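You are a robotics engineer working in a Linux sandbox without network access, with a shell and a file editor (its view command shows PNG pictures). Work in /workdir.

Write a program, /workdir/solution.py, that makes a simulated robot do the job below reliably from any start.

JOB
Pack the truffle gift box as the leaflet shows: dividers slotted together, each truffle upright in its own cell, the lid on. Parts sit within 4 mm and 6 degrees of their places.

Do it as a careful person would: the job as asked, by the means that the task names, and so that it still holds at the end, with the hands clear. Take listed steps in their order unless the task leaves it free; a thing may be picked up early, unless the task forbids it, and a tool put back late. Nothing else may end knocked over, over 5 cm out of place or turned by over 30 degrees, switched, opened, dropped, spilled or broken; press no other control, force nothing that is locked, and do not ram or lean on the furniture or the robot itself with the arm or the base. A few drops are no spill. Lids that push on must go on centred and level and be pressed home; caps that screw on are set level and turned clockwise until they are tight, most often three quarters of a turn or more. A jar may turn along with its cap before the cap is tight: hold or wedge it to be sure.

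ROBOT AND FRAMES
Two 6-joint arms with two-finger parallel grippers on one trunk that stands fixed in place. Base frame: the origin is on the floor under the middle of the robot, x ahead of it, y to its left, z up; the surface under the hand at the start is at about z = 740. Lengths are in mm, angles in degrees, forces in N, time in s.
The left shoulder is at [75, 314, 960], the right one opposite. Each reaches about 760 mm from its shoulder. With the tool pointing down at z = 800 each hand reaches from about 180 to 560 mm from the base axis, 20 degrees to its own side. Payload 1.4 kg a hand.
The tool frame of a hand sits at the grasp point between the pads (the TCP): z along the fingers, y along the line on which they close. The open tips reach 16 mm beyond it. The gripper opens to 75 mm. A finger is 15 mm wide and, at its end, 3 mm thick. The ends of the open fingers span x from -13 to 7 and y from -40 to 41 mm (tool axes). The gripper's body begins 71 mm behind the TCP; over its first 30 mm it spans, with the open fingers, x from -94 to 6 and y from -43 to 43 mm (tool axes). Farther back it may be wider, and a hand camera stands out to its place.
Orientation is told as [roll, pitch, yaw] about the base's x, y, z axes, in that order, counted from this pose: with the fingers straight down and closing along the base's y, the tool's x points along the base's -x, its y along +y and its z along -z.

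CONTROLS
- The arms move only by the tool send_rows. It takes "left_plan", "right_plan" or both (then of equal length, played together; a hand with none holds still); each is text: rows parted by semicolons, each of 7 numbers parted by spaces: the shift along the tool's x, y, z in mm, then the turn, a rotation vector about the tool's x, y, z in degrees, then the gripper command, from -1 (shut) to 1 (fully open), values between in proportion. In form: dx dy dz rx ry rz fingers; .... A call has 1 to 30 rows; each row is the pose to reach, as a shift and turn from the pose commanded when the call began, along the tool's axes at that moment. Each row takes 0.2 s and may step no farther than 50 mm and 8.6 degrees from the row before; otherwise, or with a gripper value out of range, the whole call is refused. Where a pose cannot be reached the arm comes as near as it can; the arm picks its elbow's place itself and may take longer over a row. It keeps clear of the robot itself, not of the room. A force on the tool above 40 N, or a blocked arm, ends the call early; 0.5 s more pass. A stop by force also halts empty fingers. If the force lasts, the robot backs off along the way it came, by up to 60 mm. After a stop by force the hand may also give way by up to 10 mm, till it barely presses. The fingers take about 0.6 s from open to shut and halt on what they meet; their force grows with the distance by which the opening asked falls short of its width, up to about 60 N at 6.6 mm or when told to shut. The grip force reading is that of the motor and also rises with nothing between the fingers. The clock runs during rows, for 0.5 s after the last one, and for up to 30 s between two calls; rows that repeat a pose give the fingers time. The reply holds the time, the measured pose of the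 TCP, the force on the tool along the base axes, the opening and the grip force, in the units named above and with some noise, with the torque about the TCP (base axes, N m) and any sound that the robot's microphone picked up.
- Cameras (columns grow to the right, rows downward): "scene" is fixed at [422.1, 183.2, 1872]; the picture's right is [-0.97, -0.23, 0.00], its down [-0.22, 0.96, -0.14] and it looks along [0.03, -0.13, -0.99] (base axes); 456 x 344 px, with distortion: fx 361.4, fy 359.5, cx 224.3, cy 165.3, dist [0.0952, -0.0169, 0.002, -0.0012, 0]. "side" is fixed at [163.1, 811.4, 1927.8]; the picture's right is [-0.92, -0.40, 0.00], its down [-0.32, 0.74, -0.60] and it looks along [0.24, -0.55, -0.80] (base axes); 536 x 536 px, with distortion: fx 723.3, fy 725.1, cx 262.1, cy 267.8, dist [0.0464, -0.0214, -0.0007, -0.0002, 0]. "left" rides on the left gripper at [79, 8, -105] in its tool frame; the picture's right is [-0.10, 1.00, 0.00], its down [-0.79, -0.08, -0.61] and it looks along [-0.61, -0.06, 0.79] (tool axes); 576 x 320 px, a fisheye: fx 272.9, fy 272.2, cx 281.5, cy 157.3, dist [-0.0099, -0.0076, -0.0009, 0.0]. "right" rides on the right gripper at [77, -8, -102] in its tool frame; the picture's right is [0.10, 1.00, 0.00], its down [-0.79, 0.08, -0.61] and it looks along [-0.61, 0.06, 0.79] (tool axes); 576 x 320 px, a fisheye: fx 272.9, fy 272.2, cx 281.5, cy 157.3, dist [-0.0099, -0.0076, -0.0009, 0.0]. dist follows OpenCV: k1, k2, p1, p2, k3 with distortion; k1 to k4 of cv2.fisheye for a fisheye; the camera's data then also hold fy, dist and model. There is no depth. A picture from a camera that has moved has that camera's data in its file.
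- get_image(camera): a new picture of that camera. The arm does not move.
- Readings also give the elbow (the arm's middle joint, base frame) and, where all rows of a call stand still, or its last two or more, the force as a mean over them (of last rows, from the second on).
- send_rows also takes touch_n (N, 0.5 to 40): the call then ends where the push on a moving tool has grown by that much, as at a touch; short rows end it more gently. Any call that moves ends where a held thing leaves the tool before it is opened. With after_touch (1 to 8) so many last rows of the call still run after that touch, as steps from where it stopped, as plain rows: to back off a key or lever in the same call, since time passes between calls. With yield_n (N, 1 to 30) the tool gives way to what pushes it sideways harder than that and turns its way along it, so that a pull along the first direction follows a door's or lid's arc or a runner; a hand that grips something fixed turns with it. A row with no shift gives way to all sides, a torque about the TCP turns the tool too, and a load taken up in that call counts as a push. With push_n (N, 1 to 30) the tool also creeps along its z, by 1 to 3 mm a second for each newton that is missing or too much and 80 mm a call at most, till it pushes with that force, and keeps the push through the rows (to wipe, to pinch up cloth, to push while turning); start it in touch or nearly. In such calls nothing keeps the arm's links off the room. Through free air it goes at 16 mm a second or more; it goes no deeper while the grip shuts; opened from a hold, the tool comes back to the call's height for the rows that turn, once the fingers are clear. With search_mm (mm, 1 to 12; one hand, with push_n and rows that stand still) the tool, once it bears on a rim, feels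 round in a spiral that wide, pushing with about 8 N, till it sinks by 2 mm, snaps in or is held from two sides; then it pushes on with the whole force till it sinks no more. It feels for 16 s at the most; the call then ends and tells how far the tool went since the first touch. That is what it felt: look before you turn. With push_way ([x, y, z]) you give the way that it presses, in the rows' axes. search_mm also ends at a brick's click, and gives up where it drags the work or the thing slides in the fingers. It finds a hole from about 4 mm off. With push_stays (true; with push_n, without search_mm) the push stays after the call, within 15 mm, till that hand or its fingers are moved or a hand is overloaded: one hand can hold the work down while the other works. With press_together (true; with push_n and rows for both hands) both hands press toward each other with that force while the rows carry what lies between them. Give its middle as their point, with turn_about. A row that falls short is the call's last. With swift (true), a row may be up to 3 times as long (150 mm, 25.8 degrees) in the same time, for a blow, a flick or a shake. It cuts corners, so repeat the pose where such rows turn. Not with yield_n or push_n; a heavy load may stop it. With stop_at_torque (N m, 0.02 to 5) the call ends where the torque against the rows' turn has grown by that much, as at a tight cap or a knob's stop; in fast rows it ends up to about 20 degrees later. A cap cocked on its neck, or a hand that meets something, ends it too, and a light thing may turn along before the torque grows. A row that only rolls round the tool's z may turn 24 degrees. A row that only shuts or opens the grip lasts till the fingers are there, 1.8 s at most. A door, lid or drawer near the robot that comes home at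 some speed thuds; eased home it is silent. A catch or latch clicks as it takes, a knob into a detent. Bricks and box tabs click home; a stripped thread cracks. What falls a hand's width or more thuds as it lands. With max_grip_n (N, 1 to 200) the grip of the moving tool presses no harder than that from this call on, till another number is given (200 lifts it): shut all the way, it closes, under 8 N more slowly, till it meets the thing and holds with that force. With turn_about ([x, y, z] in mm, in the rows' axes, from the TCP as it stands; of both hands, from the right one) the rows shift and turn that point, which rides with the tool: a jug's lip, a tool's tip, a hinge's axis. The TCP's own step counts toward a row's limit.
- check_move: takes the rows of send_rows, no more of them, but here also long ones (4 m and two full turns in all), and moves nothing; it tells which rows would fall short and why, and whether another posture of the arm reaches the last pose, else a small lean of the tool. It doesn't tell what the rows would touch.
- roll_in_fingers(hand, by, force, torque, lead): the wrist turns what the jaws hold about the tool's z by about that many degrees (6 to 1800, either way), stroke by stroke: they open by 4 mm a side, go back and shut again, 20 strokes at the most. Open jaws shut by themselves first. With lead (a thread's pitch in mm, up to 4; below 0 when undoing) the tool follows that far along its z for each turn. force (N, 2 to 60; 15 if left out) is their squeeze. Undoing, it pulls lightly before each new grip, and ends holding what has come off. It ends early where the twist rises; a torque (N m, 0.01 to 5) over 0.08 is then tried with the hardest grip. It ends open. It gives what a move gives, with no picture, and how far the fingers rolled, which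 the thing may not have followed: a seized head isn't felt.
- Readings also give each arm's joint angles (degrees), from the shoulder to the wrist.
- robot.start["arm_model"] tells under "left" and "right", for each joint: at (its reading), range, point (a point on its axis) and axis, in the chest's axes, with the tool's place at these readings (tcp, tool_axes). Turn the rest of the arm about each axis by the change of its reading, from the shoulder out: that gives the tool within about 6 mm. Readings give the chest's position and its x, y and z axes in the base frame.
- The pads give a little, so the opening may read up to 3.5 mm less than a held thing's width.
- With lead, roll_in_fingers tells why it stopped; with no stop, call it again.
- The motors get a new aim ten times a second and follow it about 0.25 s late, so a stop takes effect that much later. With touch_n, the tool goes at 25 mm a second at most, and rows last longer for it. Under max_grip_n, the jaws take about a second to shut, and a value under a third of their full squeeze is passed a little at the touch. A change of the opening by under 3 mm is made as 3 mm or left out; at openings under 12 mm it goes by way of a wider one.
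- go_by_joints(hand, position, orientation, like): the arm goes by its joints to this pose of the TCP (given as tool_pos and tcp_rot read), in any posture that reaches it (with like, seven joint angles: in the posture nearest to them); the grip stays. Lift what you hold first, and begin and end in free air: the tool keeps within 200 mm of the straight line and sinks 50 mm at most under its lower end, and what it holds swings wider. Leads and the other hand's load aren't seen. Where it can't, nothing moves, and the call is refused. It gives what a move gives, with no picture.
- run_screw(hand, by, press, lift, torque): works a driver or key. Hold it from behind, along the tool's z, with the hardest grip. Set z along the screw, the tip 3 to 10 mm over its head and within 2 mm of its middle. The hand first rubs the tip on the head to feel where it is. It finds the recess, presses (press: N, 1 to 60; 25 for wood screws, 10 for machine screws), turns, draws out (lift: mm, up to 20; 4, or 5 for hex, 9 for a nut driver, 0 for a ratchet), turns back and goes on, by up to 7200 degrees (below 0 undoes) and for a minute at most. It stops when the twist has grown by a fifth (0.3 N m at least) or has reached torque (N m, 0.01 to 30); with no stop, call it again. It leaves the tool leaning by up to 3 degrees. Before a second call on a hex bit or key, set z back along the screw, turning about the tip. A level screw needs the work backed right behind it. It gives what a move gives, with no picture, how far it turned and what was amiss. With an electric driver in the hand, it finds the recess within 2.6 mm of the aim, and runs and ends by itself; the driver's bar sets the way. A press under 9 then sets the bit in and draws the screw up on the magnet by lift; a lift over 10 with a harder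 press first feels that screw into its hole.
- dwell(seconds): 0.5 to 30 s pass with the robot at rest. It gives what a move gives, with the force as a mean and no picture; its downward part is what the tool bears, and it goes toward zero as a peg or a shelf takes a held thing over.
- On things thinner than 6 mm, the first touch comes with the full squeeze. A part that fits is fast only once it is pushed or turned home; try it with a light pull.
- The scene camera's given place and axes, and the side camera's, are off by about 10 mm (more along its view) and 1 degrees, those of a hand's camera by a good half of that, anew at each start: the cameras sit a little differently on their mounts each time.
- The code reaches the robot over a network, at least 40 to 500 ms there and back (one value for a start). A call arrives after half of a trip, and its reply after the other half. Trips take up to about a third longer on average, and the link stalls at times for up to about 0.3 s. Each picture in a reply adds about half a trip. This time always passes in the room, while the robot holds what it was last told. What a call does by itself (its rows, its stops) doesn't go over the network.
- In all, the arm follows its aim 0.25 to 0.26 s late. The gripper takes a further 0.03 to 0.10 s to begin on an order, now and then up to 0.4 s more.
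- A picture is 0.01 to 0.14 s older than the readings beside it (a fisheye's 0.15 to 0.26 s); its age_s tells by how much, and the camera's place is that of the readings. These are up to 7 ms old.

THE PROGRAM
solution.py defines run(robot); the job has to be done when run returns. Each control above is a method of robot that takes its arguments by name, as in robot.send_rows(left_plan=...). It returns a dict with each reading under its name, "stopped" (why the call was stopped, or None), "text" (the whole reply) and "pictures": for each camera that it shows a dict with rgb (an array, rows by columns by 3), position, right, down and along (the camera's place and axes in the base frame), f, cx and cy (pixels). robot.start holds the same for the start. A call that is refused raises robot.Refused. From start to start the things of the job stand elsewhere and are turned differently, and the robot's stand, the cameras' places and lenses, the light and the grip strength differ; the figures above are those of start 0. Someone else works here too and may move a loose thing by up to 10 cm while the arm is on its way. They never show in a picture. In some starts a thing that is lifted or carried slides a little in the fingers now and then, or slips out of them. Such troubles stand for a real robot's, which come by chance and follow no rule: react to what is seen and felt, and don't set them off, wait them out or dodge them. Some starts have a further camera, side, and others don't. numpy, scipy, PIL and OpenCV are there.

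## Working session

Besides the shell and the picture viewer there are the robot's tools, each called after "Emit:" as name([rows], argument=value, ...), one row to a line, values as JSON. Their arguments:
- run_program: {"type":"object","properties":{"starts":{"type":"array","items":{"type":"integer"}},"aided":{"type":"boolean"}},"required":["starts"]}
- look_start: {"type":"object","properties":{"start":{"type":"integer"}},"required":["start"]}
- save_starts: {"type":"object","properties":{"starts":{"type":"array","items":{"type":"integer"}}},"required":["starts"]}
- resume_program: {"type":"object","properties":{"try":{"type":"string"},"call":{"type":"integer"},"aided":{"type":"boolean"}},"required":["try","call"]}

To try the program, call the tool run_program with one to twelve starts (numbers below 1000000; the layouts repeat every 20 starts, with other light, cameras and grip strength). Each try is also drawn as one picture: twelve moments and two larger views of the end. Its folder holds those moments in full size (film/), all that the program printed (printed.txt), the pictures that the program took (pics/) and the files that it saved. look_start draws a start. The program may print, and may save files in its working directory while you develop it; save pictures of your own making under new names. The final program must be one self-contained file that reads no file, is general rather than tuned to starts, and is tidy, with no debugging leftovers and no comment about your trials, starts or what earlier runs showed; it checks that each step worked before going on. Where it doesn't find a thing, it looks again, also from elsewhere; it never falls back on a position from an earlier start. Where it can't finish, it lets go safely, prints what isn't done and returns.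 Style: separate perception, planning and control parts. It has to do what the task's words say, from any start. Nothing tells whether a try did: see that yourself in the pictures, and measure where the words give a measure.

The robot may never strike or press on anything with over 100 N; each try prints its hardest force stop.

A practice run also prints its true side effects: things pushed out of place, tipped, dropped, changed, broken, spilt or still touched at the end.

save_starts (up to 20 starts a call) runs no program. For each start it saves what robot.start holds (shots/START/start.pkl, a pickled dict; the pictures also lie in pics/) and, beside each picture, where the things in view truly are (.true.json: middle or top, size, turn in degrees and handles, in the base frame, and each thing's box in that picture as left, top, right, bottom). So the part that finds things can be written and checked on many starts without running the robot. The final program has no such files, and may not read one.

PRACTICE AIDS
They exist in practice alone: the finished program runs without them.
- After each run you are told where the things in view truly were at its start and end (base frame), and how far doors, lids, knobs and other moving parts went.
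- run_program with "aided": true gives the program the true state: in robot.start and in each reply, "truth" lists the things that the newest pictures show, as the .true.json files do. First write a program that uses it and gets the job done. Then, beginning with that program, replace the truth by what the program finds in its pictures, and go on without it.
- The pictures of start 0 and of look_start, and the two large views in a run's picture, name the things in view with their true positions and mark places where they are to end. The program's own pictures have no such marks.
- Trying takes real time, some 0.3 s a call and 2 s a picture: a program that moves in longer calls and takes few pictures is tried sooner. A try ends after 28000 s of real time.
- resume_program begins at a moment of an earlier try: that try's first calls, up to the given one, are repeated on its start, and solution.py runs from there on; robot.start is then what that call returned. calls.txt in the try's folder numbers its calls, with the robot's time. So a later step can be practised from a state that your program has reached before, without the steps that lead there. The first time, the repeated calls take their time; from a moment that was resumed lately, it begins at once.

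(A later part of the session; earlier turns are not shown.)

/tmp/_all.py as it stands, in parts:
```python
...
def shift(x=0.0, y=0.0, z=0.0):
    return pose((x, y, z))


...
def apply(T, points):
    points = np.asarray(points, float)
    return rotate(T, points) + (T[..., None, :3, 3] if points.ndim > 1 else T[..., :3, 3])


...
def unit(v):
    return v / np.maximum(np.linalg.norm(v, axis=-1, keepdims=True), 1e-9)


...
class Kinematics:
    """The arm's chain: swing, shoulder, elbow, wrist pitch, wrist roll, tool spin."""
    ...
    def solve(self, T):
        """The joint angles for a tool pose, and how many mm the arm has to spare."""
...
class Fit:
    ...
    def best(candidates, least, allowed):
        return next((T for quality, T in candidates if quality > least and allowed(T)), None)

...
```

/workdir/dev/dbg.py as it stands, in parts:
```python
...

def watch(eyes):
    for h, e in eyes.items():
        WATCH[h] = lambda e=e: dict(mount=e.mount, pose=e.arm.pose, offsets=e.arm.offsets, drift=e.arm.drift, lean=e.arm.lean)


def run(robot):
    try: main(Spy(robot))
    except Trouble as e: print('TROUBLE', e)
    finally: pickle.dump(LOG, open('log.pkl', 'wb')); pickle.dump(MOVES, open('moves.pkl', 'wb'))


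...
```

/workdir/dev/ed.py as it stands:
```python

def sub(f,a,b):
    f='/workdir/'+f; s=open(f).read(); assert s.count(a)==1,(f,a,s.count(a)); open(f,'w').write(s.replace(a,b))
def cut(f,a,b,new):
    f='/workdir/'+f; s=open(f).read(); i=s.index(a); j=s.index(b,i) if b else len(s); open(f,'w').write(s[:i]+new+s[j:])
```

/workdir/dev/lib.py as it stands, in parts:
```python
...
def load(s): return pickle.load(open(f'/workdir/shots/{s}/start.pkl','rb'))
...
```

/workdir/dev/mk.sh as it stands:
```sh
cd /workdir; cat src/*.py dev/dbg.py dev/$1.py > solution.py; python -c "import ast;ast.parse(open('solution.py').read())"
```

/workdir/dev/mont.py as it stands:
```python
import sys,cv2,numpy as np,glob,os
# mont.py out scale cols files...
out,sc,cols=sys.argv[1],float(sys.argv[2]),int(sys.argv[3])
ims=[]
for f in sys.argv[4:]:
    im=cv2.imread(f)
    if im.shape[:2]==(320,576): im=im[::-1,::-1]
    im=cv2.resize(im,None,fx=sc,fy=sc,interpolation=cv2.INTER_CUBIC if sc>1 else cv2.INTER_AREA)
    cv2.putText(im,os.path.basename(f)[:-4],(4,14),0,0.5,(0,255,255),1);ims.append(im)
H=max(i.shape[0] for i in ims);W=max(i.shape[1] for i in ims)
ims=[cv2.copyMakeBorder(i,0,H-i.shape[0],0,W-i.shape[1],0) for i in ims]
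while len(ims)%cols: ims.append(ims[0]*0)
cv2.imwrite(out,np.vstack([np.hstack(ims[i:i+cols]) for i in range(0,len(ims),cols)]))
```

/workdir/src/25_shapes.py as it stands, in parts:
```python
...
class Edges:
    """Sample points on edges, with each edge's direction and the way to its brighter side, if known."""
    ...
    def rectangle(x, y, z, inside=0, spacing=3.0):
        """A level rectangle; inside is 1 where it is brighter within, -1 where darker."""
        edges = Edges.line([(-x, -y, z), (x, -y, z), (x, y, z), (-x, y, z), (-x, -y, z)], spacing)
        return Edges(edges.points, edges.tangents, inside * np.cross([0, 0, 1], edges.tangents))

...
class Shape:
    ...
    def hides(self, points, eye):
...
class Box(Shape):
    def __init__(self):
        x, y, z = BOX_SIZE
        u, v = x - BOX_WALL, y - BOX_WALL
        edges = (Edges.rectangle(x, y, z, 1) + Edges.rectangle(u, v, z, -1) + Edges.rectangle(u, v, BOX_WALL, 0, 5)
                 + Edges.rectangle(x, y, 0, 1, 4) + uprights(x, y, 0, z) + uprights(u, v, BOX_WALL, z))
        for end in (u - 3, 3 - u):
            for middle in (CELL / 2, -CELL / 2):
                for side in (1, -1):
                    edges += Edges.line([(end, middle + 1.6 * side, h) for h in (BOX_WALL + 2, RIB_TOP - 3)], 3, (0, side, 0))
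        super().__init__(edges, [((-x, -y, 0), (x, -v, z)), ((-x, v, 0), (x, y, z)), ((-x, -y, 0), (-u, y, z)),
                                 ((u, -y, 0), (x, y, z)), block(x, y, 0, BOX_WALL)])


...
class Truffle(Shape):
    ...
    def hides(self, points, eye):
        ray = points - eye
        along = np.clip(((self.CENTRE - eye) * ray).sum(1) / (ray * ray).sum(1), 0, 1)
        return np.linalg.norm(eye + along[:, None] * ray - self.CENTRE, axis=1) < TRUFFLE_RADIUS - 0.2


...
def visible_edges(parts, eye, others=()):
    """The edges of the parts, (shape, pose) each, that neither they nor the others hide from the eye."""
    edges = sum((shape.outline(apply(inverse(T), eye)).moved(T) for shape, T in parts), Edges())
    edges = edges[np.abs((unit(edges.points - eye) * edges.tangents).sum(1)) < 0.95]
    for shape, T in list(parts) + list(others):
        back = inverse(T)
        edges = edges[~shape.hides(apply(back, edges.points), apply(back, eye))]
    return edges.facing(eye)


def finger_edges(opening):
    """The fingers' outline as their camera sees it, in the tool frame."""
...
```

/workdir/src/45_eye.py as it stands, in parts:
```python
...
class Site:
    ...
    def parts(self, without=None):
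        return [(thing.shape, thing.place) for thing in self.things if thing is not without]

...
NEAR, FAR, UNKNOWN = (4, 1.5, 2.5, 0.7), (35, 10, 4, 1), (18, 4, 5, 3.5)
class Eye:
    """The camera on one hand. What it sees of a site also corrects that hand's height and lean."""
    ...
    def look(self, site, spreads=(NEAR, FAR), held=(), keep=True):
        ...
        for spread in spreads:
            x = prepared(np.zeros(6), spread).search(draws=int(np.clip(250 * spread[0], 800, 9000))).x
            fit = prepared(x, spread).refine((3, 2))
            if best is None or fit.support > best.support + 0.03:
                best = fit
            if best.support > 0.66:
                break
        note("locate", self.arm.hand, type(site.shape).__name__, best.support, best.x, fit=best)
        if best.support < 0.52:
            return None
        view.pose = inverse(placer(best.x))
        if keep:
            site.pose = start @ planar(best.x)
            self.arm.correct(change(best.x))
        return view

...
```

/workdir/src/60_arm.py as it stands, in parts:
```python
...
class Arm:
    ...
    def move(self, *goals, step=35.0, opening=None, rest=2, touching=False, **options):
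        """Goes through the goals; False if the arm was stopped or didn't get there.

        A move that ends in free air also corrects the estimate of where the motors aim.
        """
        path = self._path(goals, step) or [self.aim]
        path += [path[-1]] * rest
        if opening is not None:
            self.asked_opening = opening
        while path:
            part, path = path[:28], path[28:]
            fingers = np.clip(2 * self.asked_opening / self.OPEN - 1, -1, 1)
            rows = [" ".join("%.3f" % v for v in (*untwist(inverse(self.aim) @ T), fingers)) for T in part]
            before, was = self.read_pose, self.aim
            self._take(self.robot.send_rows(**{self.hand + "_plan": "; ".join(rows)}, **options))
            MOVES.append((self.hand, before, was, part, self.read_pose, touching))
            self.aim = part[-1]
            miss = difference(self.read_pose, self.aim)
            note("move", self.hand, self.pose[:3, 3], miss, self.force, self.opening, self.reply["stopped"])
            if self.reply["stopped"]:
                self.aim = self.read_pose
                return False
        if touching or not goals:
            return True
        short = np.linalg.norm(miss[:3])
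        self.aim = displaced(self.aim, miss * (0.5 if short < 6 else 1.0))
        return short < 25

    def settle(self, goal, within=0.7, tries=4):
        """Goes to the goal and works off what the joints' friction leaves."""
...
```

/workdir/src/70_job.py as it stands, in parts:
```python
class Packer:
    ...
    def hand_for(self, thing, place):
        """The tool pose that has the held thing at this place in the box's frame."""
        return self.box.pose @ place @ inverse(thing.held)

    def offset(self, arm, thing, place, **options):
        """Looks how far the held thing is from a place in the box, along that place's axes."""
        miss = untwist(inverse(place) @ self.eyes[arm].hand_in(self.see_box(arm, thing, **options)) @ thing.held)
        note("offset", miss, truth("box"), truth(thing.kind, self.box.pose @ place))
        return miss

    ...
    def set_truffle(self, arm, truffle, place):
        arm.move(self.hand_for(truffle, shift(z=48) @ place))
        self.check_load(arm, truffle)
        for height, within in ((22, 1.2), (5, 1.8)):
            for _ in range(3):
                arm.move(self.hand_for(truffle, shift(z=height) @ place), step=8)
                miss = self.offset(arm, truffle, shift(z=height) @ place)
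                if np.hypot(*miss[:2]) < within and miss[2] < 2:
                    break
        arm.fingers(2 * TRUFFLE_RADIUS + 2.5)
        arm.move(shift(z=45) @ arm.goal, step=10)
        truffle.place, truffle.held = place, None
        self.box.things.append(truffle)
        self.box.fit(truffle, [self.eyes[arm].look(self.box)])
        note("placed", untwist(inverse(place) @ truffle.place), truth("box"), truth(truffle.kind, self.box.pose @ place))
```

Emit:
resume_program(try="013_start13", call=108, aided=true)

```text
start 13: the program ran to its end; ended at 312 s after 92 calls; force stops 0; side effects: carob truffle is still touched; picture: runs/015_start13/film.png
truly, at the start (base frame, mm): gift box middle [558.0, 17.0, 759.0], turned -55.0 degrees; long divider middle [658.0, 350.0, 759.0], turned -90.0 degrees; long divider middle [698.0, 350.0, 759.0], turned -90.0 degrees; short divider middle [448.0, -275.0, 759.0], turned -90.0 degrees; short divider middle [483.0, -275.0, 759.0], turned -90.0 degrees; short divider middle [518.0, -275.0, 759.0], turned -90.0 degrees; carob truffle middle [468.0, 437.0, 763.0], turned -90.0 degrees; carob truffle middle [468.0, 379.0, 763.0], turned -90.0 degrees; carob truffle middle [468.0, 321.0, 763.0], turned -90.0 degrees; carob truffle middle [468.0, 263.0, 763.0], turned -90.0 degrees; coconut truffle middle [528.0, 437.0, 763.0], turned -90.0 degrees; coconut truffle middle [528.0, 379.0, 763.0], turned -90.0 degrees; coconut truffle middle [528.0, 321.0, 763.0], turned -90.0 degrees; coconut truffle middle [528.0, 263.0, 763.0], turned -90.0 degrees; raspberry truffle middle [588.0, 437.0, 763.0], turned -90.0 degrees; raspberry truffle middle [588.0, 379.0, 763.0], turned -90.0 degrees
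truly, at the end (base frame, mm): gift box middle [405.0, 20.0, 759.0], turned -89.0 degrees; long divider middle [384.0, 20.0, 756.0], turned -89.0 degrees; long divider middle [426.0, 21.0, 756.0], turned -89.0 degrees; short divider middle [405.0, 20.0, 756.0], turned -180.0 degrees; short divider middle [405.0, 63.0, 756.0], turned -179.0 degrees; short divider middle [406.0, -21.0, 756.0], turned -179.0 degrees; carob truffle middle [354.0, 435.0, 763.0], turned -91.0 degrees; carob truffle middle [353.0, 377.0, 763.0], turned -91.0 degrees; carob truffle middle [352.0, 319.0, 763.0], turned -91.0 degrees; carob truffle middle [363.0, 83.0, 766.0], turned -82.0 degrees; coconut truffle middle [414.0, 434.0, 763.0], turned -91.0 degrees; coconut truffle middle [413.0, 376.0, 763.0], turned -91.0 degrees; coconut truffle middle [412.0, 318.0, 763.0], turned -91.0 degrees; coconut truffle middle [411.0, 260.0, 763.0], turned -91.0 degrees; raspberry truffle middle [474.0, 433.0, 763.0], turned -91.0 degrees; raspberry truffle middle [473.0, 375.0, 763.0], turned -91.0 degrees
resumed /workdir/runs/014_start13/cp_02.pkl
TROUBLE lost sight of the box
```

```bash
cd /workdir; grep -E "offset|level|card |reach|in_hand|checkp" runs/015_start13/notes.txt | cut -c1-150; tail -n 8 runs/015_start13/notes.txt | cut -c1-170; python dev/mont.py /tmp/a.png 0.7 2 $(ls runs/015_start13/fit_*.jpg | tail -n 5 | grep -v in_hand)
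```

```text
 108    0 checkpoint 02 call 108
 119   21 card 0.50 52.68 51.39
 121   25 level [ 0.01 -0.01  1.18  0.52  0.26  0.  ] [(402, 20, 778, -134, 1)]
 123   29 card 0.00 34.51 55.85
 125   35 offset [-1.03  1.22  0.67  0.16 -0.04  0.17] [(403, 20, 759, -89, 0)] [(402, 21, 785, -179, 0)]
 127   39 offset [-0.07  0.42  0.73 -0.03 -0.25 -0.1 ] [(403, 20, 759, -89, 0)] [(403, 20, 785, -180, 0)]
 130   45 offset [ 0.37  0.06 -0.09 -0.05 -0.38 -0.29] [(403, 20, 759, -89, 0)] [(403, 20, 756, -180, 0)]
 132   48 checkpoint 03 call 132
 143   70 card -1.25 49.99 58.08
 145   75 level [ 0.01  0.    2.83 -0.    0.1  -0.  ] [(403, 20, 756, -180, 0)]
 147   79 card -0.50 36.08 30.27
 149   85 offset [ 0.84 -5.29  0.97 -0.7   0.32 -0.49] [(404, 20, 759, -89, 0)] [(405, 57, 785, -180, 1)]
 151   89 offset [ 0.34 -0.61 -3.14 -0.08 -0.21  0.01] [(404, 20, 759, -89, 0)] [(404, 62, 781, -179, 1)]
 154   97 offset [ 0.42  0.61  0.33 -0.14 -0.27  0.18] [(404, 20, 759, -89, 0)] [(404, 63, 757, -179, 1)]
 156  100 checkpoint 04 call 156
 168  119 card 1.25 48.89 50.22
 170  124 level [ 0.01 -0.01  1.34  0.44  0.33  0.  ] [(405, 20, 756, -180, 0)]
 172  129 card -0.50 35.61 52.38
 174  135 offset [-0.32  2.05 -0.04 -0.12  0.29  0.23] [(404, 20, 759, -89, 0)] [(405, -19, 784, -179, 1)]
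 176  139 offset [-1.38 -2.07  0.53 -0.04  0.22 -0.11] [(404, 20, 759, -89, 0)] [(404, -23, 785, -180, 1)]
 178  143 offset [ 0.86 -0.71  1.98  0.05 -0.24 -0.18] [(404, 20, 759, -89, 0)] [(406, -22, 786, -180, 1)]
 181  152 offset [ 0.96  0.2  -0.21  0.09 -0.16 -0.28] [(405, 20, 759, -89, 0)] [(407, -21, 756, -179, 0)]
 183  157 checkpoint 05 call 183
 188  164 reach [-0.62 -0.03  0.39 -0.43  0.23 -0.04]
 192  173 in_hand 0.64 [-0.32  0.03 -0.42 -0.   -0.   -0.  ] [1.73 0.28 1.   0.01 0.01 0.01]
 194  176 offset [-0.32  1.61  1.09  0.19  0.27  0.01] [(405, 20, 759, -89, 0)] [(361, 84, 784, -82, 0)]
 196  180 offset [ 0.48  2.21 -0.01  0.3   0.05  0.11] [(405, 20, 759, -89, 0)] [(362, 85, 783, -82, 0)]
 198  184 offset [0.55 1.77 0.03 0.28 0.   0.1 ] [(405, 20, 759, -89, 0)] [(362, 85, 783, -82, 0)]
 195  178 move left [360.75  74.91 795.6 ] [-0.51  0.14  0.07  0.22 -0.09 -0.2 ] [ 1.1 -1.1  2.1] 26.60 None
 196  180 locate left Box 0.58 [-1.95  1.24 -0.27 -0.23  0.02  0.15]
 196  180 offset [ 0.48  2.21 -0.01  0.3   0.05  0.11] [(405, 20, 759, -89, 0)] [(362, 85, 783, -82, 0)]
 197  182 move left [360.75  74.22 795.57] [0.41 1.21 0.03 0.23 0.06 0.07] [-1.7  1.7  0.9] 26.60 None
 198  184 locate left Box 0.58 [-0.27  0.16 -0.06 -0.02  0.02 -0.02]
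 198  184 offset [0.55 1.77 0.03 0.28 0.   0.1 ] [(405, 20, 759, -89, 0)] [(362, 85, 783, -82, 0)]
 199  186 move left [361.35  72.53 778.73] [ 1.1  -0.25  0.21 -0.12 -0.35  0.18] [0.3 0.  1.5] 26.60 None
 200  188 locate left Box 0.52 [ 0.13 -0.69 -0.2   0.68  0.13 -0.68]
```

View /tmp/a.png

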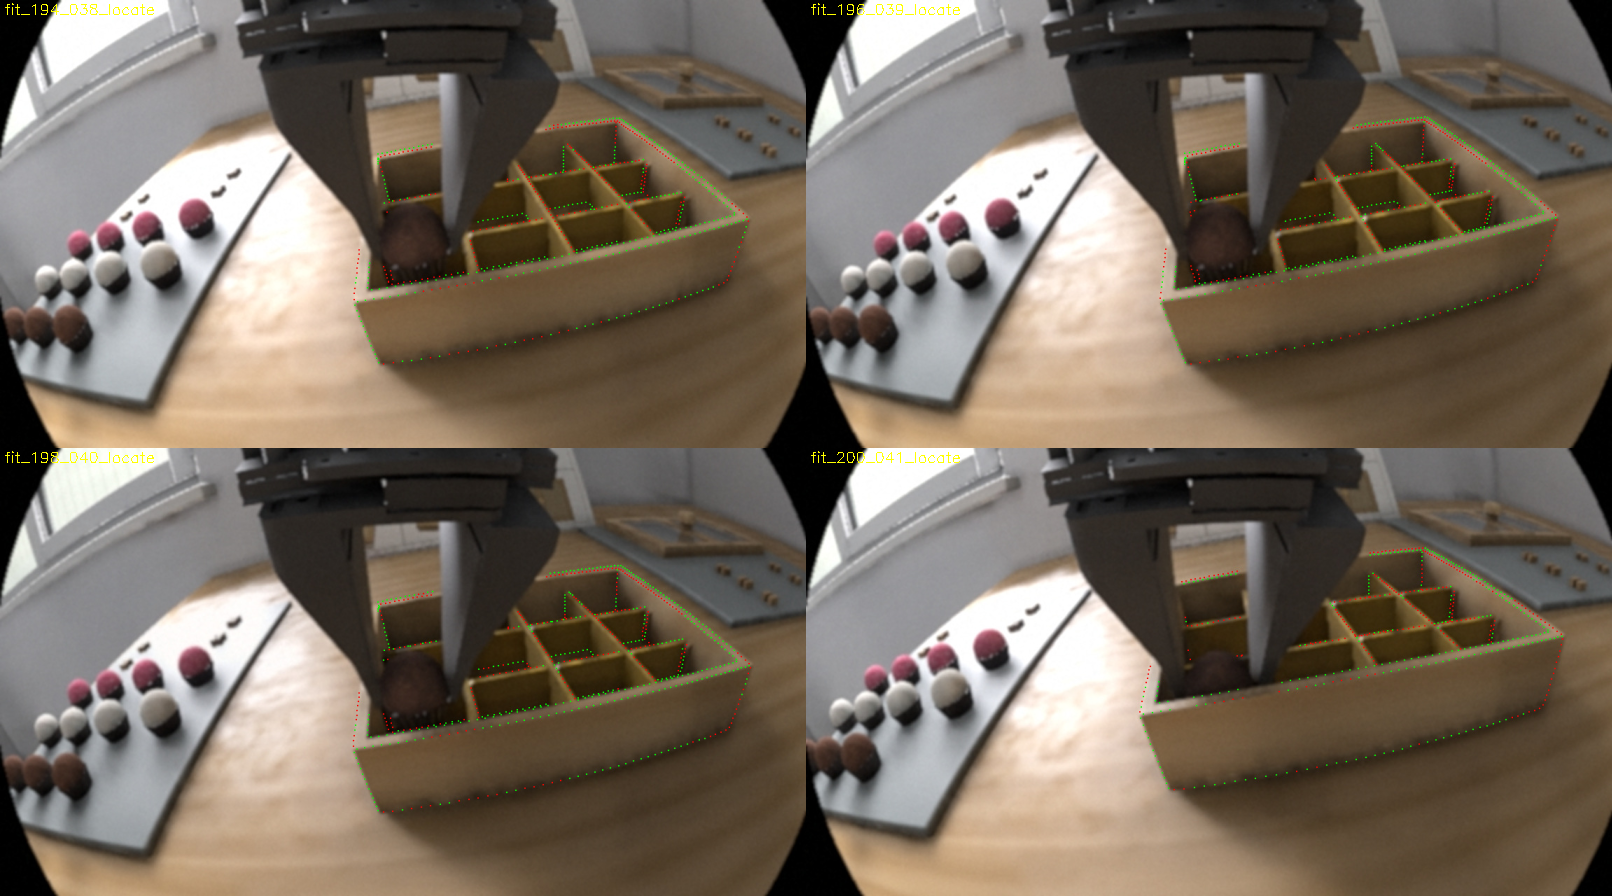

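```bash
cd /workdir; python - <<'E'
exec(open('dev/lib.py').read())
M=pickle.load(open('runs/015_start13/moves.pkl','rb'))
K={'left':Kinematics(1),'right':Kinematics(-1)}
n=108
for hand,before,was,part,read,touch in M[:46]:
    k=K[hand];q=lambda T:k.solve(T)[0]
    qs=np.array([q(was)]+[q(T) for T in part]);d=np.diff(qs,axis=0)
    last=np.array([ (d[np.abs(d[:,j])>0.003,j][-1] if (np.abs(d[:,j])>0.003).any() else 0) for j in range(6)])
    print(hand[0],int(touch),'cmd',np.round(qs[-1]-qs[0],1),'dir',np.sign(last).astype(int),'miss',q(read)-qs[-1])
E
```

```text
l 0 cmd [ 42.8 -50.4  62.3 -12.3  -1.   47.5] dir [ 1 -1  1  1 -1  1] miss [-0.03 -0.29  0.24  0.05  0.28 -0.13]
r 0 cmd [  5.3  28.9 -29.5  -0.4  11.8  84.1] dir [-1  1 -1  1  1  1] miss [-0.14 -0.04  0.1  -0.04 -0.18 -0.11]
r 0 cmd [ 0.2  2.7  3.4 -6.5 -0.1  0.1] dir [ 1  1  1 -1 -1  1] miss [-0.2   0.33 -0.77  0.84  0.03  0.1 ]
r 0 cmd [ 0.4  1.6  1.4 -3.5 -0.1 -0.4] dir [ 1  1  1 -1 -1 -1] miss [-0.01 -0.18  0.26 -0.23  0.07  0.28]
r 0 cmd [0. 0. 0. 0. 0. 0.] dir [0 0 0 0 0 0] miss [ 0.08 -0.14  0.15 -0.36 -0.19  0.1 ]
r 1 cmd [ 0.  -1.5 -0.7  2.1  0.  -0. ] dir [ 0 -1 -1  1  0  0] miss [ 0.09  0.1   0.45 -0.71 -0.17  0.12]
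r 0 cmd [ 0.  -4.8 -3.6  8.4  0.   0. ] dir [ 0 -1 -1  1  0  0] miss [ 0.04  0.1   0.23 -0.28 -0.25  0.11]
r 0 cmd [ 37.6  15.8 -27.1   1.  -11.4 -82. ] dir [ 1  1 -1  1 -1 -1] miss [ 0.14 -0.05  0.03 -0.09  0.39  0.04]
r 1 cmd [-0.1  3.9  2.8 -6.9  0.6 -0.2] dir [-1  1  1 -1  1 -1] miss [ 0.11 -0.76  0.08  0.54 -0.4  -0.03]
r 0 cmd [-0.  -1.5 -0.6  1.8  0.   0. ] dir [ 0 -1 -1  1  1  0] miss [ 0.2   0.25  0.01 -0.05 -0.42 -0.02]
r 1 cmd [ -0.5   0.5  -1.2   3.5  -8.5 -44. ] dir [ 1 -1  1  1 -1 -1] miss [-0.13  0.03 -0.26  0.19  0.34  0.33]
r 1 cmd [-0.2  0.2 -0.2  0.2 -0.1 -0. ] dir [-1  1 -1  1 -1 -1] miss [-0.   -0.21  0.12 -0.16  0.07  0.16]
r 1 cmd [ 0.   1.4  1.3 -2.8  0.  -0. ] dir [ 0  1  1 -1  0  0] miss [-0.   -0.63  0.28 -0.03  0.06  0.08]
r 1 cmd [ 0.   1.6  1.  -2.7  0.  -0. ] dir [ 0  1  1 -1  0  0] miss [ 0.04 -0.7   0.02  0.45  0.05  0.02]
r 0 cmd [0. 0. 0. 0. 0. 0.] dir [0 0 0 0 0 0] miss [ 0.02 -0.76  0.02  0.44  0.12  0.05]
r 0 cmd [ 0.  -4.3 -3.9  8.2  0.  -0. ] dir [ 0 -1 -1  1  0  0] miss [-0.12  0.01  0.2  -0.24  0.11  0.05]
r 0 cmd [-37.8  -9.5  15.4   2.3  20.4 126.5] dir [-1 -1  1  1  1  1] miss [ 0.14 -0.49  0.71 -0.19 -0.13 -0.64]
r 0 cmd [ 0.3  3.1  2.9 -6.2 -0.7  0.5] dir [ 1  1  1 -1 -1  1] miss [-0.09 -0.25 -0.51  0.66  0.41 -0.17]
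r 0 cmd [ 0.3  1.6  1.6 -3.4 -0.4 -0.4] dir [ 1  1  1 -1 -1 -1] miss [-0.06 -0.17 -0.27  0.52  0.13  0.28]
r 0 cmd [ 0.   0.1  0.1 -0.3 -0.1 -0.1] dir [ 1  1  1 -1 -1 -1] miss [-0.04  0.03 -0.09  0.14  0.13  0.27]
r 0 cmd [0. 0. 0. 0. 0. 0.] dir [0 0 0 0 0 0] miss [ 0.07 -0.01  0.27 -0.58 -0.17  0.17]
r 1 cmd [-0.  -1.3 -0.7  2.   0.   0. ] dir [ 0 -1 -1  1  0  0] miss [ 0.15  0.37  0.4  -0.81 -0.14  0.15]
r 0 cmd [-0.  -4.2 -3.8  8.   0.   0. ] dir [ 0 -1 -1  1  0  0] miss [ 0.08  0.12  0.31 -0.48 -0.14  0.12]
r 0 cmd [  37.2   12.   -21.7   10.8  -24.2 -171.7] dir [ 1  1 -1  1 -1 -1] miss [-0.12 -0.35  0.43 -0.44  0.17  0.16]
r 1 cmd [-0.4  3.3  3.9 -7.   0.9  0.5] dir [-1  1  1 -1  1  1] miss [ 0.03 -0.47  0.07  0.35  0.04 -0.09]
r 0 cmd [ 0.  -1.  -1.   2.  -0.1 -0. ] dir [ 1 -1 -1  1 -1 -1] miss [ 0.01  0.12  1.09 -1.15  0.24 -0.08]
r 1 cmd [  3.7   6.5 -12.5  -2.2   3.7  42. ] dir [ 1  1 -1 -1  1  1] miss [-0.11  0.4  -1.04  1.35 -0.3  -0.07]
r 1 cmd [ 0.4 -0.   0.3 -1.   0.3  0.1] dir [ 1 -1  1 -1  1  1] miss [-0.11  0.41 -0.56  0.72 -0.43  0.  ]
r 1 cmd [ 0.   0.9  1.3 -2.2 -0.  -0. ] dir [ 0  1  1 -1  0  0] miss [-0.03 -0.1  -0.63  0.96 -0.36 -0.03]
r 1 cmd [ 0.   1.4  1.3 -2.7 -0.  -0. ] dir [ 0  1  1 -1  0  0] miss [-0.13 -0.24 -0.36  0.89 -0.42  0.06]
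r 0 cmd [0. 0. 0. 0. 0. 0.] dir [0 0 0 0 0 0] miss [-0.16 -0.24 -0.47  1.   -0.42  0.1 ]
r 0 cmd [ 0.  -3.3 -5.2  8.5  0.  -0. ] dir [ 0 -1 -1  1  0  0] miss [-0.02  0.79 -1.49  1.26 -0.41  0.12]
r 0 cmd [-41.7 -10.8  18.8   0.3  20.6 129.7] dir [-1  1 -1  1  1  1] miss [ 0.19 -0.41  0.41 -0.29 -0.5  -0.6 ]
r 0 cmd [-0.3  2.2  4.4 -7.  -0.3  0.7] dir [-1  1  1 -1 -1  1] miss [-0.22 -0.32  0.19  0.19  0.08 -0.12]
r 0 cmd [ 0.3  1.7  0.5 -2.3 -0.4 -0.5] dir [ 1  1  1 -1 -1 -1] miss [ 0.01  0.05 -0.28  0.06  0.18  0.25]
r 0 cmd [-0.  -0.   0.1 -0.  -0.1 -0.1] dir [-1 -1  1 -1 -1 -1] miss [ 0.02  0.03 -0.17 -0.03  0.18  0.24]
r 0 cmd [-0.  -0.   0.1  0.  -0.1 -0.1] dir [-1 -1  1  1 -1 -1] miss [-0.04 -0.07  0.27 -0.18  0.2   0.25]
r 0 cmd [0. 0. 0. 0. 0. 0.] dir [0 0 0 0 0 0] miss [ 0.11 -0.11  0.33 -0.53 -0.03 -0.07]
r 1 cmd [-0.  -1.2 -0.8  1.9  0.   0. ] dir [ 0 -1 -1  1  0  0] miss [ 0.07  0.14  0.52 -0.96 -0.03 -0.03]
r 0 cmd [-0.  -3.5 -4.3  7.8  0.   0. ] dir [ 0 -1 -1  1  0  0] miss [ 0.08 -0.09  0.59 -0.51 -0.1  -0.09]
r 0 cmd [ 39.    1.6  -2.7  -9.7 -11.7 -82.7] dir [ 1  1 -1  1 -1 -1] miss [ 0.09  0.02 -0.36  0.29  0.2  -0.12]
r 1 cmd [-0.4  3.4  4.1 -7.   0.2 -0.3] dir [-1  1  1 -1  1 -1] miss [-0.08 -0.69  0.05  0.46 -0.03  0.2 ]
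r 0 cmd [-0.  -1.5 -0.4  1.6  0.   0. ] dir [ 0 -1 -1  1  1  0] miss [-0.2   0.54 -0.32  0.14  0.06  0.22]
r 1 cmd [ -4.4  -5.7  10.2  -2.   -7.9 -39.8] dir [-1 -1  1 -1 -1 -1] miss [ 0.17  0.46 -0.79  0.41 -0.11  0.13]
r 1 cmd [-0.2 -0.5  1.  -0.7 -0.1 -0. ] dir [-1 -1  1 -1 -1 -1] miss [-0.03  0.07 -0.26  0.43  0.15  0.26]
r 1 cmd [ 0.1  0.4 -0.5 -0.  -0.1 -0. ] dir [ 1  1 -1 -1 -1 -1] miss [ 0.01 -0.25  0.01  0.31  0.08  0.24]
```

```bash
cd /workdir; python - <<'E'
exec(open('dev/ed.py').read())
f='src/25_shapes.py'
sub(f,'''        edges = edges[~shape.hides(apply(back, edges.points), apply(back, eye))]
''','''        edges = edges[~shape.hides(apply(back, edges.points), apply(back, eye))]
        if isinstance(shape, Divider) and isinstance(parts[0][0], Divider):
            backdrop = eye + 2 * (edges.points - 2 * unit(edges.brighter) - eye)
            edges = edges[~shape.hides(apply(back, backdrop), apply(back, eye))]
''')
sub(f,'''    """The edges of the parts, (shape, pose) each, that neither they nor the others hide from the eye."""''','''    """The edges of the parts, (shape, pose) each, that neither they nor the others hide from the eye.

    Edges that point at the eye don't show, nor does gold card against gold card.
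    """''')
sub('src/60_arm.py',"            before, was = self.read_pose, self.aim\n","")
sub('src/60_arm.py',"            MOVES.append((self.hand, before, was, part, self.read_pose, touching))\n","")
sub('dev/dbg.py',"; pickle.dump(MOVES, open('moves.pkl', 'wb'))","")
E
sh dev/mk.sh e8
```

```text
(no output)
```

Emit:
resume_program(try="015_start13", call=183, aided=true)

```text
start 13: the program ran to its end; ended at 337 s after 32 calls; force stops 0; side effects: carob truffle is still touched; picture: runs/016_start13/film.png
truly, at the start (base frame, mm): gift box middle [558.0, 17.0, 759.0], turned -55.0 degrees; long divider middle [658.0, 350.0, 759.0], turned -90.0 degrees; long divider middle [698.0, 350.0, 759.0], turned -90.0 degrees; short divider middle [448.0, -275.0, 759.0], turned -90.0 degrees; short divider middle [483.0, -275.0, 759.0], turned -90.0 degrees; short divider middle [518.0, -275.0, 759.0], turned -90.0 degrees; carob truffle middle [468.0, 437.0, 763.0], turned -90.0 degrees; carob truffle middle [468.0, 379.0, 763.0], turned -90.0 degrees; carob truffle middle [468.0, 321.0, 763.0], turned -90.0 degrees; carob truffle middle [468.0, 263.0, 763.0], turned -90.0 degrees; coconut truffle middle [528.0, 437.0, 763.0], turned -90.0 degrees; coconut truffle middle [528.0, 379.0, 763.0], turned -90.0 degrees; coconut truffle middle [528.0, 321.0, 763.0], turned -90.0 degrees; coconut truffle middle [528.0, 263.0, 763.0], turned -90.0 degrees; raspberry truffle middle [588.0, 437.0, 763.0], turned -90.0 degrees; raspberry truffle middle [588.0, 379.0, 763.0], turned -90.0 degrees
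truly, at the end (base frame, mm): gift box middle [405.0, 21.0, 759.0], turned -89.0 degrees; long divider middle [384.0, 20.0, 756.0], turned -89.0 degrees; long divider middle [426.0, 22.0, 756.0], turned -89.0 degrees; short divider middle [405.0, 21.0, 756.0], turned -178.0 degrees; short divider middle [405.0, 63.0, 756.0], turned -176.0 degrees; short divider middle [406.0, -22.0, 756.0], turned -178.0 degrees; carob truffle middle [354.0, 435.0, 763.0], turned -91.0 degrees; carob truffle middle [353.0, 377.0, 763.0], turned -91.0 degrees; carob truffle middle [363.0, -42.0, 785.0], turned -93.0 degrees; carob truffle middle [364.0, 80.0, 760.0], turned -80.0 degrees; coconut truffle middle [414.0, 434.0, 763.0], turned -91.0 degrees; coconut truffle middle [413.0, 376.0, 763.0], turned -91.0 degrees; coconut truffle middle [412.0, 318.0, 763.0], turned -91.0 degrees; coconut truffle middle [411.0, 260.0, 763.0], turned -91.0 degrees; raspberry truffle middle [474.0, 433.0, 763.0], turned -91.0 degrees; raspberry truffle middle [473.0, 375.0, 763.0], turned -91.0 degrees
resumed /workdir/runs/015_start13/cp_05.pkl
TROUBLE lost sight of the box
```

```bash
cd /workdir; grep -vE "fit " runs/016_start13/notes.txt | cut -c1-150 | sed -n 8,42p; python dev/mont.py /tmp/a.png 0.7 2 $(ls runs/016_start13/fit_*.jpg | tail -n 3) $(ls runs/016_start13/fit_*locate.jpg | sed -n 7p)
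```

```text
 189  138 move left [351.68 254.4  775.74] [ 1.04 -0.49 -0.38 -0.16 -0.33  0.21] [ 0.4 -0.1  0.2] 26.60 None
 190  140 move left [351.1  255.68 835.74] [ 0.44  0.81 -0.38 -0.16 -0.33  0.31] [ 0.4 -1.2 -3. ] 26.60 None
 191  142 move left [360.33  75.51 820.46] [ 1.52 -2.1  -0.32 -0.32 -0.2  -0.2 ] [-2.2  2.8  0.6] 26.60 None
 192  144 locate left Box 0.64 [-2.6  -1.56  0.09 -2.27  1.01  0.63]
 192  144 in_hand 0.73 [-0.46  0.02 -0.73 -0.   -0.   -0.  ] [1.73 0.27 0.98 0.01 0.01 0.01]
 193  147 move left [361.35  75.89 797.27] [0.59 0.96 1.75 0.23 0.03 0.24] [-0.7  0.3  1.1] 26.60 None
 194  149 locate left Box 0.62 [-0.07 -0.41  0.12  0.15 -0.08  0.13]
 194  149 offset [0.36 1.39 1.94 0.23 0.11 0.11] [(405, 20, 759, -89, 0)] [(361, 84, 785, -82, 0)]
 195  151 move left [360.55  76.   794.91] [-0.49  1.22 -0.62  0.15  0.06  0.12] [ 1.3 -1.3 -0.9] 26.60 None
 196  153 locate left Box 0.63 [-0.4   0.16 -0.02 -0.56 -0.04  0.3 ]
 196  153 offset [-0.33  1.91 -1.43  0.12  0.34  0.11] [(405, 20, 759, -89, 0)] [(361, 85, 781, -82, 0)]
 197  155 move left [361.15  75.11 794.51] [ 0.25  0.72 -1.01  0.21  0.07 -0.03] [ 1.  -0.6 -0.3] 26.60 None
 198  157 locate left Box 0.62 [-1.58  0.8  -0.28  0.28  0.1  -0.02]
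 198  157 offset [ 0.82  1.98 -0.6   0.35  0.01  0.23] [(405, 20, 759, -89, 0)] [(362, 85, 782, -82, 0)]
 199  160 move left [360.95  73.24 779.28] [ 0.54  0.2   0.78  0.12 -0.25  0.17] [-1.6  1.3  1.7] 26.60 None
 200  162 locate left Box 0.57 [-3.89 -1.12  0.45  0.67 -0.36 -0.66]
 200  162 offset [ 0.72  4.49  1.49 -0.22 -0.9  -0.36] [(405, 20, 759, -89, 0)] [(362, 84, 767, -82, 1)]
 201  166 move left [361.92  69.26 779.13] [ 0.85  0.51  0.62 -0.11 -0.2  -0.03] [-2.3  2.   1.2] 26.60 None
 202  168 locate left Box 0.55 [ 0.02  0.51 -0.04 -0.08  0.03 -0.07]
 202  168 offset [ 1.65  0.6   0.55 -0.04 -0.3  -0.02] [(405, 20, 759, -89, 0)] [(363, 80, 766, -82, 0)]
 203  174 move left [361.43  71.88 779.43] [-0.07  2.85  0.71  0.87  0.   -0.25] [-2.7  3.2  1.9] 32.50 None
 204  176 move left [362.42  69.48 821.72] [ 0.93  0.45 -1.99  0.41 -0.2  -0.23] [ 1.3  1.1 -2.3] 32.50 None
 205  179 locate left Box 0.63 [ 4.25  1.38 -0.43 -1.25  0.42  0.32]
 205  179 placed [-0.06  1.03  0.    0.    0.    0.  ] [(405, 21, 759, -89, 0)] [(364, 80, 760, -80, 0)]
 205  179 checkpoint 06 call 205
 206  181 move left [349.55 314.75 803.89] [-3.22 -1.13 -1.86 -0.17  0.3   0.39] [ 0.7  1.2 -0.3] 46.50 None
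 207  183 locate left Mat 0.81 [ 0.05  1.75 -0.54  3.64 -0.72 -1.  ]
 208  184 move left [352.45 316.26 775.7 ] [ 0.08 -2.09 -0.04 -0.25 -0.1   0.27] [-0.8  0.5  1.5] 46.50 None
 209  186 locate left Mat 0.89 [-0.09 -0.85 -0.2   0.28 -0.06 -0.09]
 209  186 reach [-0.28 -1.48  0.68 -0.31 -0.21  0.48]
 210  190 move left [352.58 317.74 775.49] [ 0.14  0.46 -0.52 -0.13 -0.05  0.04] [ 0.   0.1 -0.1] 26.60 None
 211  191 move left [352.08 317.54 834.69] [-0.36  0.26 -1.32 -0.13  0.05  0.14] [-1.1 -0.3 -2.3] 26.60 None
 212  194 move left [359.21 -48.23 822.  ] [-1.46 -0.03  0.81 -0.12  0.14 -0.44] [-2.9  3.3  0.6] 26.60 None
 213  196 locate left Box 0.60 [-0.32 -0.44  0.53 -5.58  0.69  1.02]
 213  196 in_hand 0.92 [ 0.03 -0.02  0.06  0.    0.    0.  ] [1.51 0.27 0.82 0.01 0.01 0.01]
```

View /tmp/a.png

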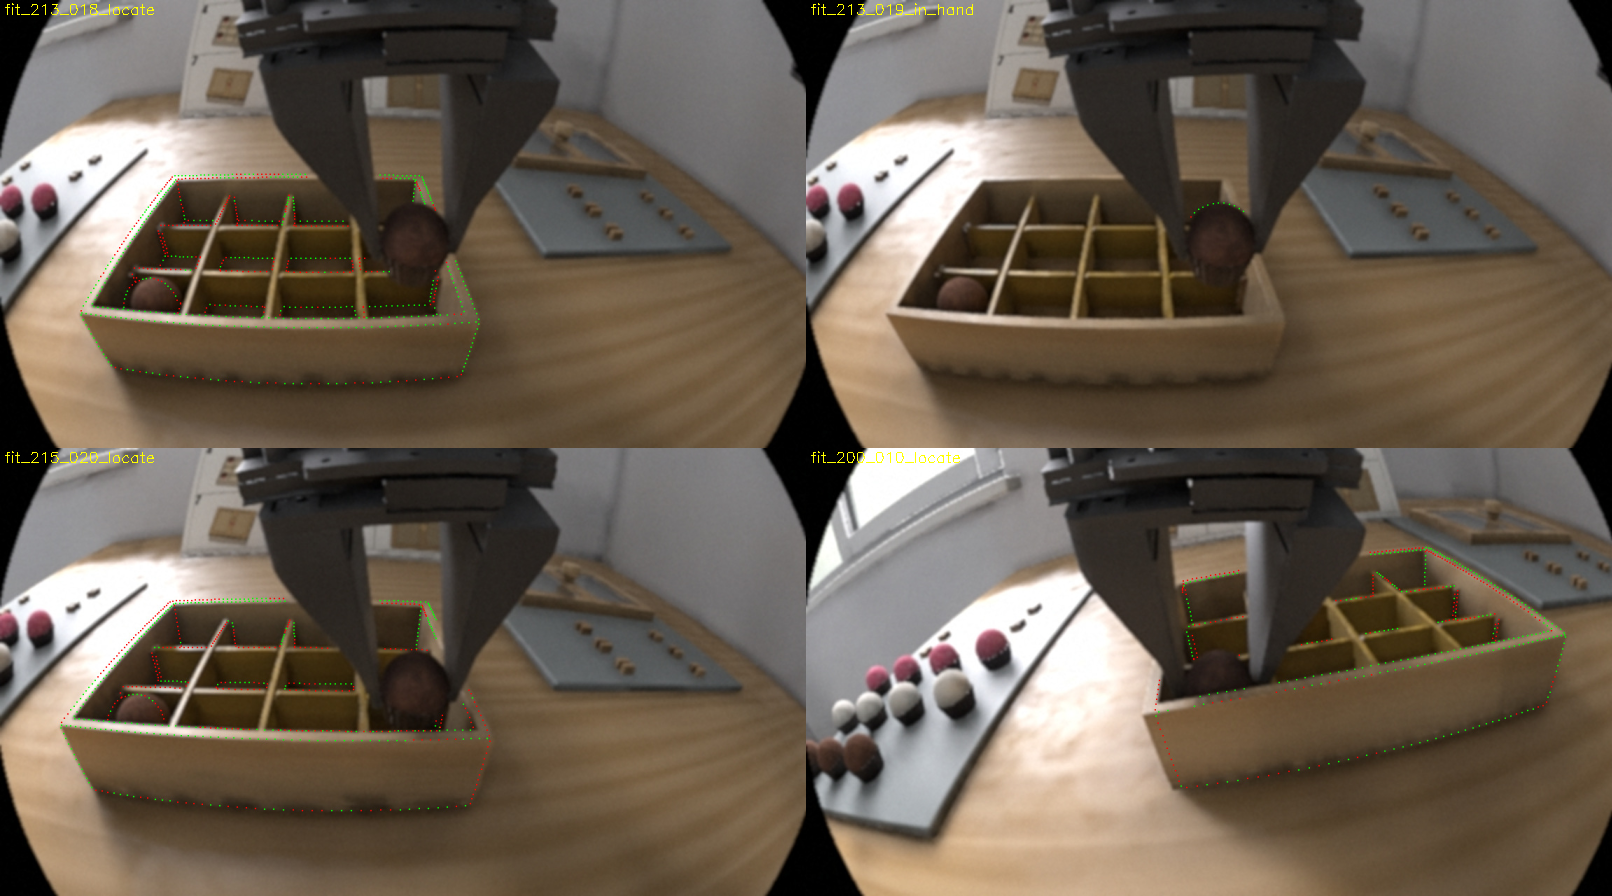

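```bash
cd /workdir; python - <<'E'
exec(open('dev/ed.py').read())
sub('dev/dbg.py',"def watch(eyes):",'''_look = Eye.look
def look(self, site, spreads=(NEAR, FAR), held=(), **kw):
    names = {id(v): k for k, v in globals().items() if isinstance(v, Shape)}
    info = dict(shape=names[id(site.shape)], pose=site.pose, things=[(t.kind, names[id(t.shape)], t.place) for t in site.things],
                held=[(names[id(s)], T) for s, T in held], spreads=spreads)
    view = _look(self, site, spreads, held, **kw)
    info['result'] = view.pose if view else None; LOG[-1]['look'] = info
    return view
Eye.look = look


def watch(eyes):''')
sub('src/45_eye.py',"if best.support < 0.52:","if best.support < 0.42:")
sub('src/25_shapes.py',"Edges.rectangle(x, y, z, 1) + Edges.rectangle(u, v, z, -1)","Edges.rectangle(x, y, z) + Edges.rectangle(u, v, z, -1)")
sub('src/70_job.py','''        for height, within in ((22, 1.2), (5, 1.8)):
            for _ in range(3):
                arm.move(self.hand_for(truffle, shift(z=height) @ place), step=8)
                miss = self.offset(arm, truffle, shift(z=height) @ place)
                if np.hypot(*miss[:2]) < within and miss[2] < 2:
                    break
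''','''        arm.settle(self.hand_for(truffle, shift(z=24) @ place), within=1.2, tries=2)
        if np.hypot(*self.offset(arm, truffle, place)[:2]) > 1.2:
            arm.settle(self.hand_for(truffle, shift(z=24) @ place), within=1.0, tries=3)
        arm.settle(self.hand_for(truffle, shift(z=5) @ place), within=1.5, tries=2)
        self.offset(arm, truffle, place, keep=False)
''')
E
sh dev/mk.sh e8
```

```text
(no output)
```

Emit:
run_program(starts=[8,13], aided=true)

```text
start 8: the program crashed; ended at 169 s after 97 calls; force stops 0; side effects: none; picture: runs/017_start8/film.png
truly, at the start (base frame, mm): gift box middle [546.0, 52.0, 759.0], turned -80.0 degrees; long divider middle [653.0, 345.0, 759.0], turned -92.0 degrees; long divider middle [693.0, 344.0, 759.0], turned -92.0 degrees; short divider middle [448.0, -275.0, 759.0], turned -90.0 degrees; short divider middle [483.0, -275.0, 759.0], turned -90.0 degrees; short divider middle [518.0, -275.0, 759.0], turned -90.0 degrees; carob truffle middle [466.0, 438.0, 763.0], turned -92.0 degrees; carob truffle middle [464.0, 380.0, 763.0], turned -92.0 degrees; carob truffle middle [462.0, 322.0, 763.0], turned -92.0 degrees; carob truffle middle [461.0, 264.0, 763.0], turned -92.0 degrees; coconut truffle middle [526.0, 436.0, 763.0], turned -92.0 degrees; coconut truffle middle [524.0, 378.0, 763.0], turned -92.0 degrees; coconut truffle middle [522.0, 320.0, 763.0], turned -92.0 degrees; coconut truffle middle [521.0, 262.0, 763.0], turned -92.0 degrees; raspberry truffle middle [586.0, 434.0, 763.0], turned -92.0 degrees; raspberry truffle middle [584.0, 376.0, 763.0], turned -92.0 degrees
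truly, at the end (base frame, mm): gift box middle [410.0, 19.0, 759.0], turned -91.0 degrees; long divider middle [389.0, 20.0, 756.0], turned -92.0 degrees; long divider middle [629.0, 334.0, 759.0], turned -93.0 degrees; short divider middle [448.0, -275.0, 759.0], turned -90.0 degrees; short divider middle [483.0, -275.0, 759.0], turned -90.0 degrees; short divider middle [518.0, -275.0, 759.0], turned -90.0 degrees; carob truffle middle [405.0, 435.0, 763.0], turned -94.0 degrees; carob truffle middle [401.0, 377.0, 763.0], turned -94.0 degrees; carob truffle middle [398.0, 319.0, 763.0], turned -93.0 degrees; carob truffle middle [394.0, 261.0, 763.0], turned -93.0 degrees; coconut truffle middle [465.0, 431.0, 763.0], turned -94.0 degrees; coconut truffle middle [461.0, 373.0, 763.0], turned -94.0 degrees; coconut truffle middle [458.0, 315.0, 763.0], turned -93.0 degrees; coconut truffle middle [454.0, 257.0, 763.0], turned -93.0 degrees; raspberry truffle middle [525.0, 427.0, 763.0], turned -94.0 degrees; raspberry truffle middle [521.0, 370.0, 763.0], turned -94.0 degrees
Traceback (most recent call last):
  File "solution.py", line 1444, in run
    try: main(Spy(robot))
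         ~~~~^^^^^^^^^^^^
  File "solution.py", line 1492, in main
    job.transfer(*job.todo[0]); job.todo.pop(0)
    ~~~~~~~~~~~~^^^^^^^^^^^^^^
  File "solution.py", line 1176, in transfer
    arm, thing = min(((arm, thing) for arm, mat in self.mats.items() for thing in mat.things if thing.kind == kind),
                 ~~~^^^^^^^^^^^^^^^^^^^^^^^^^^^^^^^^^^^^^^^^^^^^^^^^^^^^^^^^^^^^^^^^^^^^^^^^^^^^^^^^^^^^^^^^^^^^^^^^
ValueError: min() iterable argument is empty

start 13: the program crashed; ended at 156 s after 97 calls; force stops 0; side effects: none; picture: runs/017_start13/film.png
truly, at the start (base frame, mm): gift box middle [558.0, 17.0, 759.0], turned -55.0 degrees; long divider middle [658.0, 350.0, 759.0], turned -90.0 degrees; long divider middle [698.0, 350.0, 759.0], turned -90.0 degrees; short divider middle [448.0, -275.0, 759.0], turned -90.0 degrees; short divider middle [483.0, -275.0, 759.0], turned -90.0 degrees; short divider middle [518.0, -275.0, 759.0], turned -90.0 degrees; carob truffle middle [468.0, 437.0, 763.0], turned -90.0 degrees; carob truffle middle [468.0, 379.0, 763.0], turned -90.0 degrees; carob truffle middle [468.0, 321.0, 763.0], turned -90.0 degrees; carob truffle middle [468.0, 263.0, 763.0], turned -90.0 degrees; coconut truffle middle [528.0, 437.0, 763.0], turned -90.0 degrees; coconut truffle middle [528.0, 379.0, 763.0], turned -90.0 degrees; coconut truffle middle [528.0, 321.0, 763.0], turned -90.0 degrees; coconut truffle middle [528.0, 263.0, 763.0], turned -90.0 degrees; raspberry truffle middle [588.0, 437.0, 763.0], turned -90.0 degrees; raspberry truffle middle [588.0, 379.0, 763.0], turned -90.0 degrees
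truly, at the end (base frame, mm): gift box middle [408.0, 16.0, 759.0], turned -88.0 degrees; long divider middle [387.0, 15.0, 756.0], turned -88.0 degrees; long divider middle [618.0, 345.0, 759.0], turned -91.0 degrees; short divider middle [448.0, -275.0, 759.0], turned -90.0 degrees; short divider middle [483.0, -275.0, 759.0], turned -90.0 degrees; short divider middle [518.0, -275.0, 759.0], turned -90.0 degrees; carob truffle middle [390.0, 435.0, 763.0], turned -91.0 degrees; carob truffle middle [389.0, 377.0, 763.0], turned -91.0 degrees; carob truffle middle [388.0, 319.0, 763.0], turned -91.0 degrees; carob truffle middle [387.0, 261.0, 763.0], turned -91.0 degrees; coconut truffle middle [450.0, 434.0, 763.0], turned -91.0 degrees; coconut truffle middle [449.0, 376.0, 763.0], turned -91.0 degrees; coconut truffle middle [448.0, 318.0, 763.0], turned -91.0 degrees; coconut truffle middle [447.0, 260.0, 763.0], turned -91.0 degrees; raspberry truffle middle [510.0, 433.0, 763.0], turned -91.0 degrees; raspberry truffle middle [509.0, 375.0, 763.0], turned -91.0 degrees
Traceback (most recent call last):
  File "solution.py", line 1444, in run
    try: main(Spy(robot))
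         ~~~~^^^^^^^^^^^^
  File "solution.py", line 1492, in main
    job.transfer(*job.todo[0]); job.todo.pop(0)
    ~~~~~~~~~~~~^^^^^^^^^^^^^^
  File "solution.py", line 1176, in transfer
    arm, thing = min(((arm, thing) for arm, mat in self.mats.items() for thing in mat.things if thing.kind == kind),
                 ~~~^^^^^^^^^^^^^^^^^^^^^^^^^^^^^^^^^^^^^^^^^^^^^^^^^^^^^^^^^^^^^^^^^^^^^^^^^^^^^^^^^^^^^^^^^^^^^^^^
ValueError: min() iterable argument is empty
```

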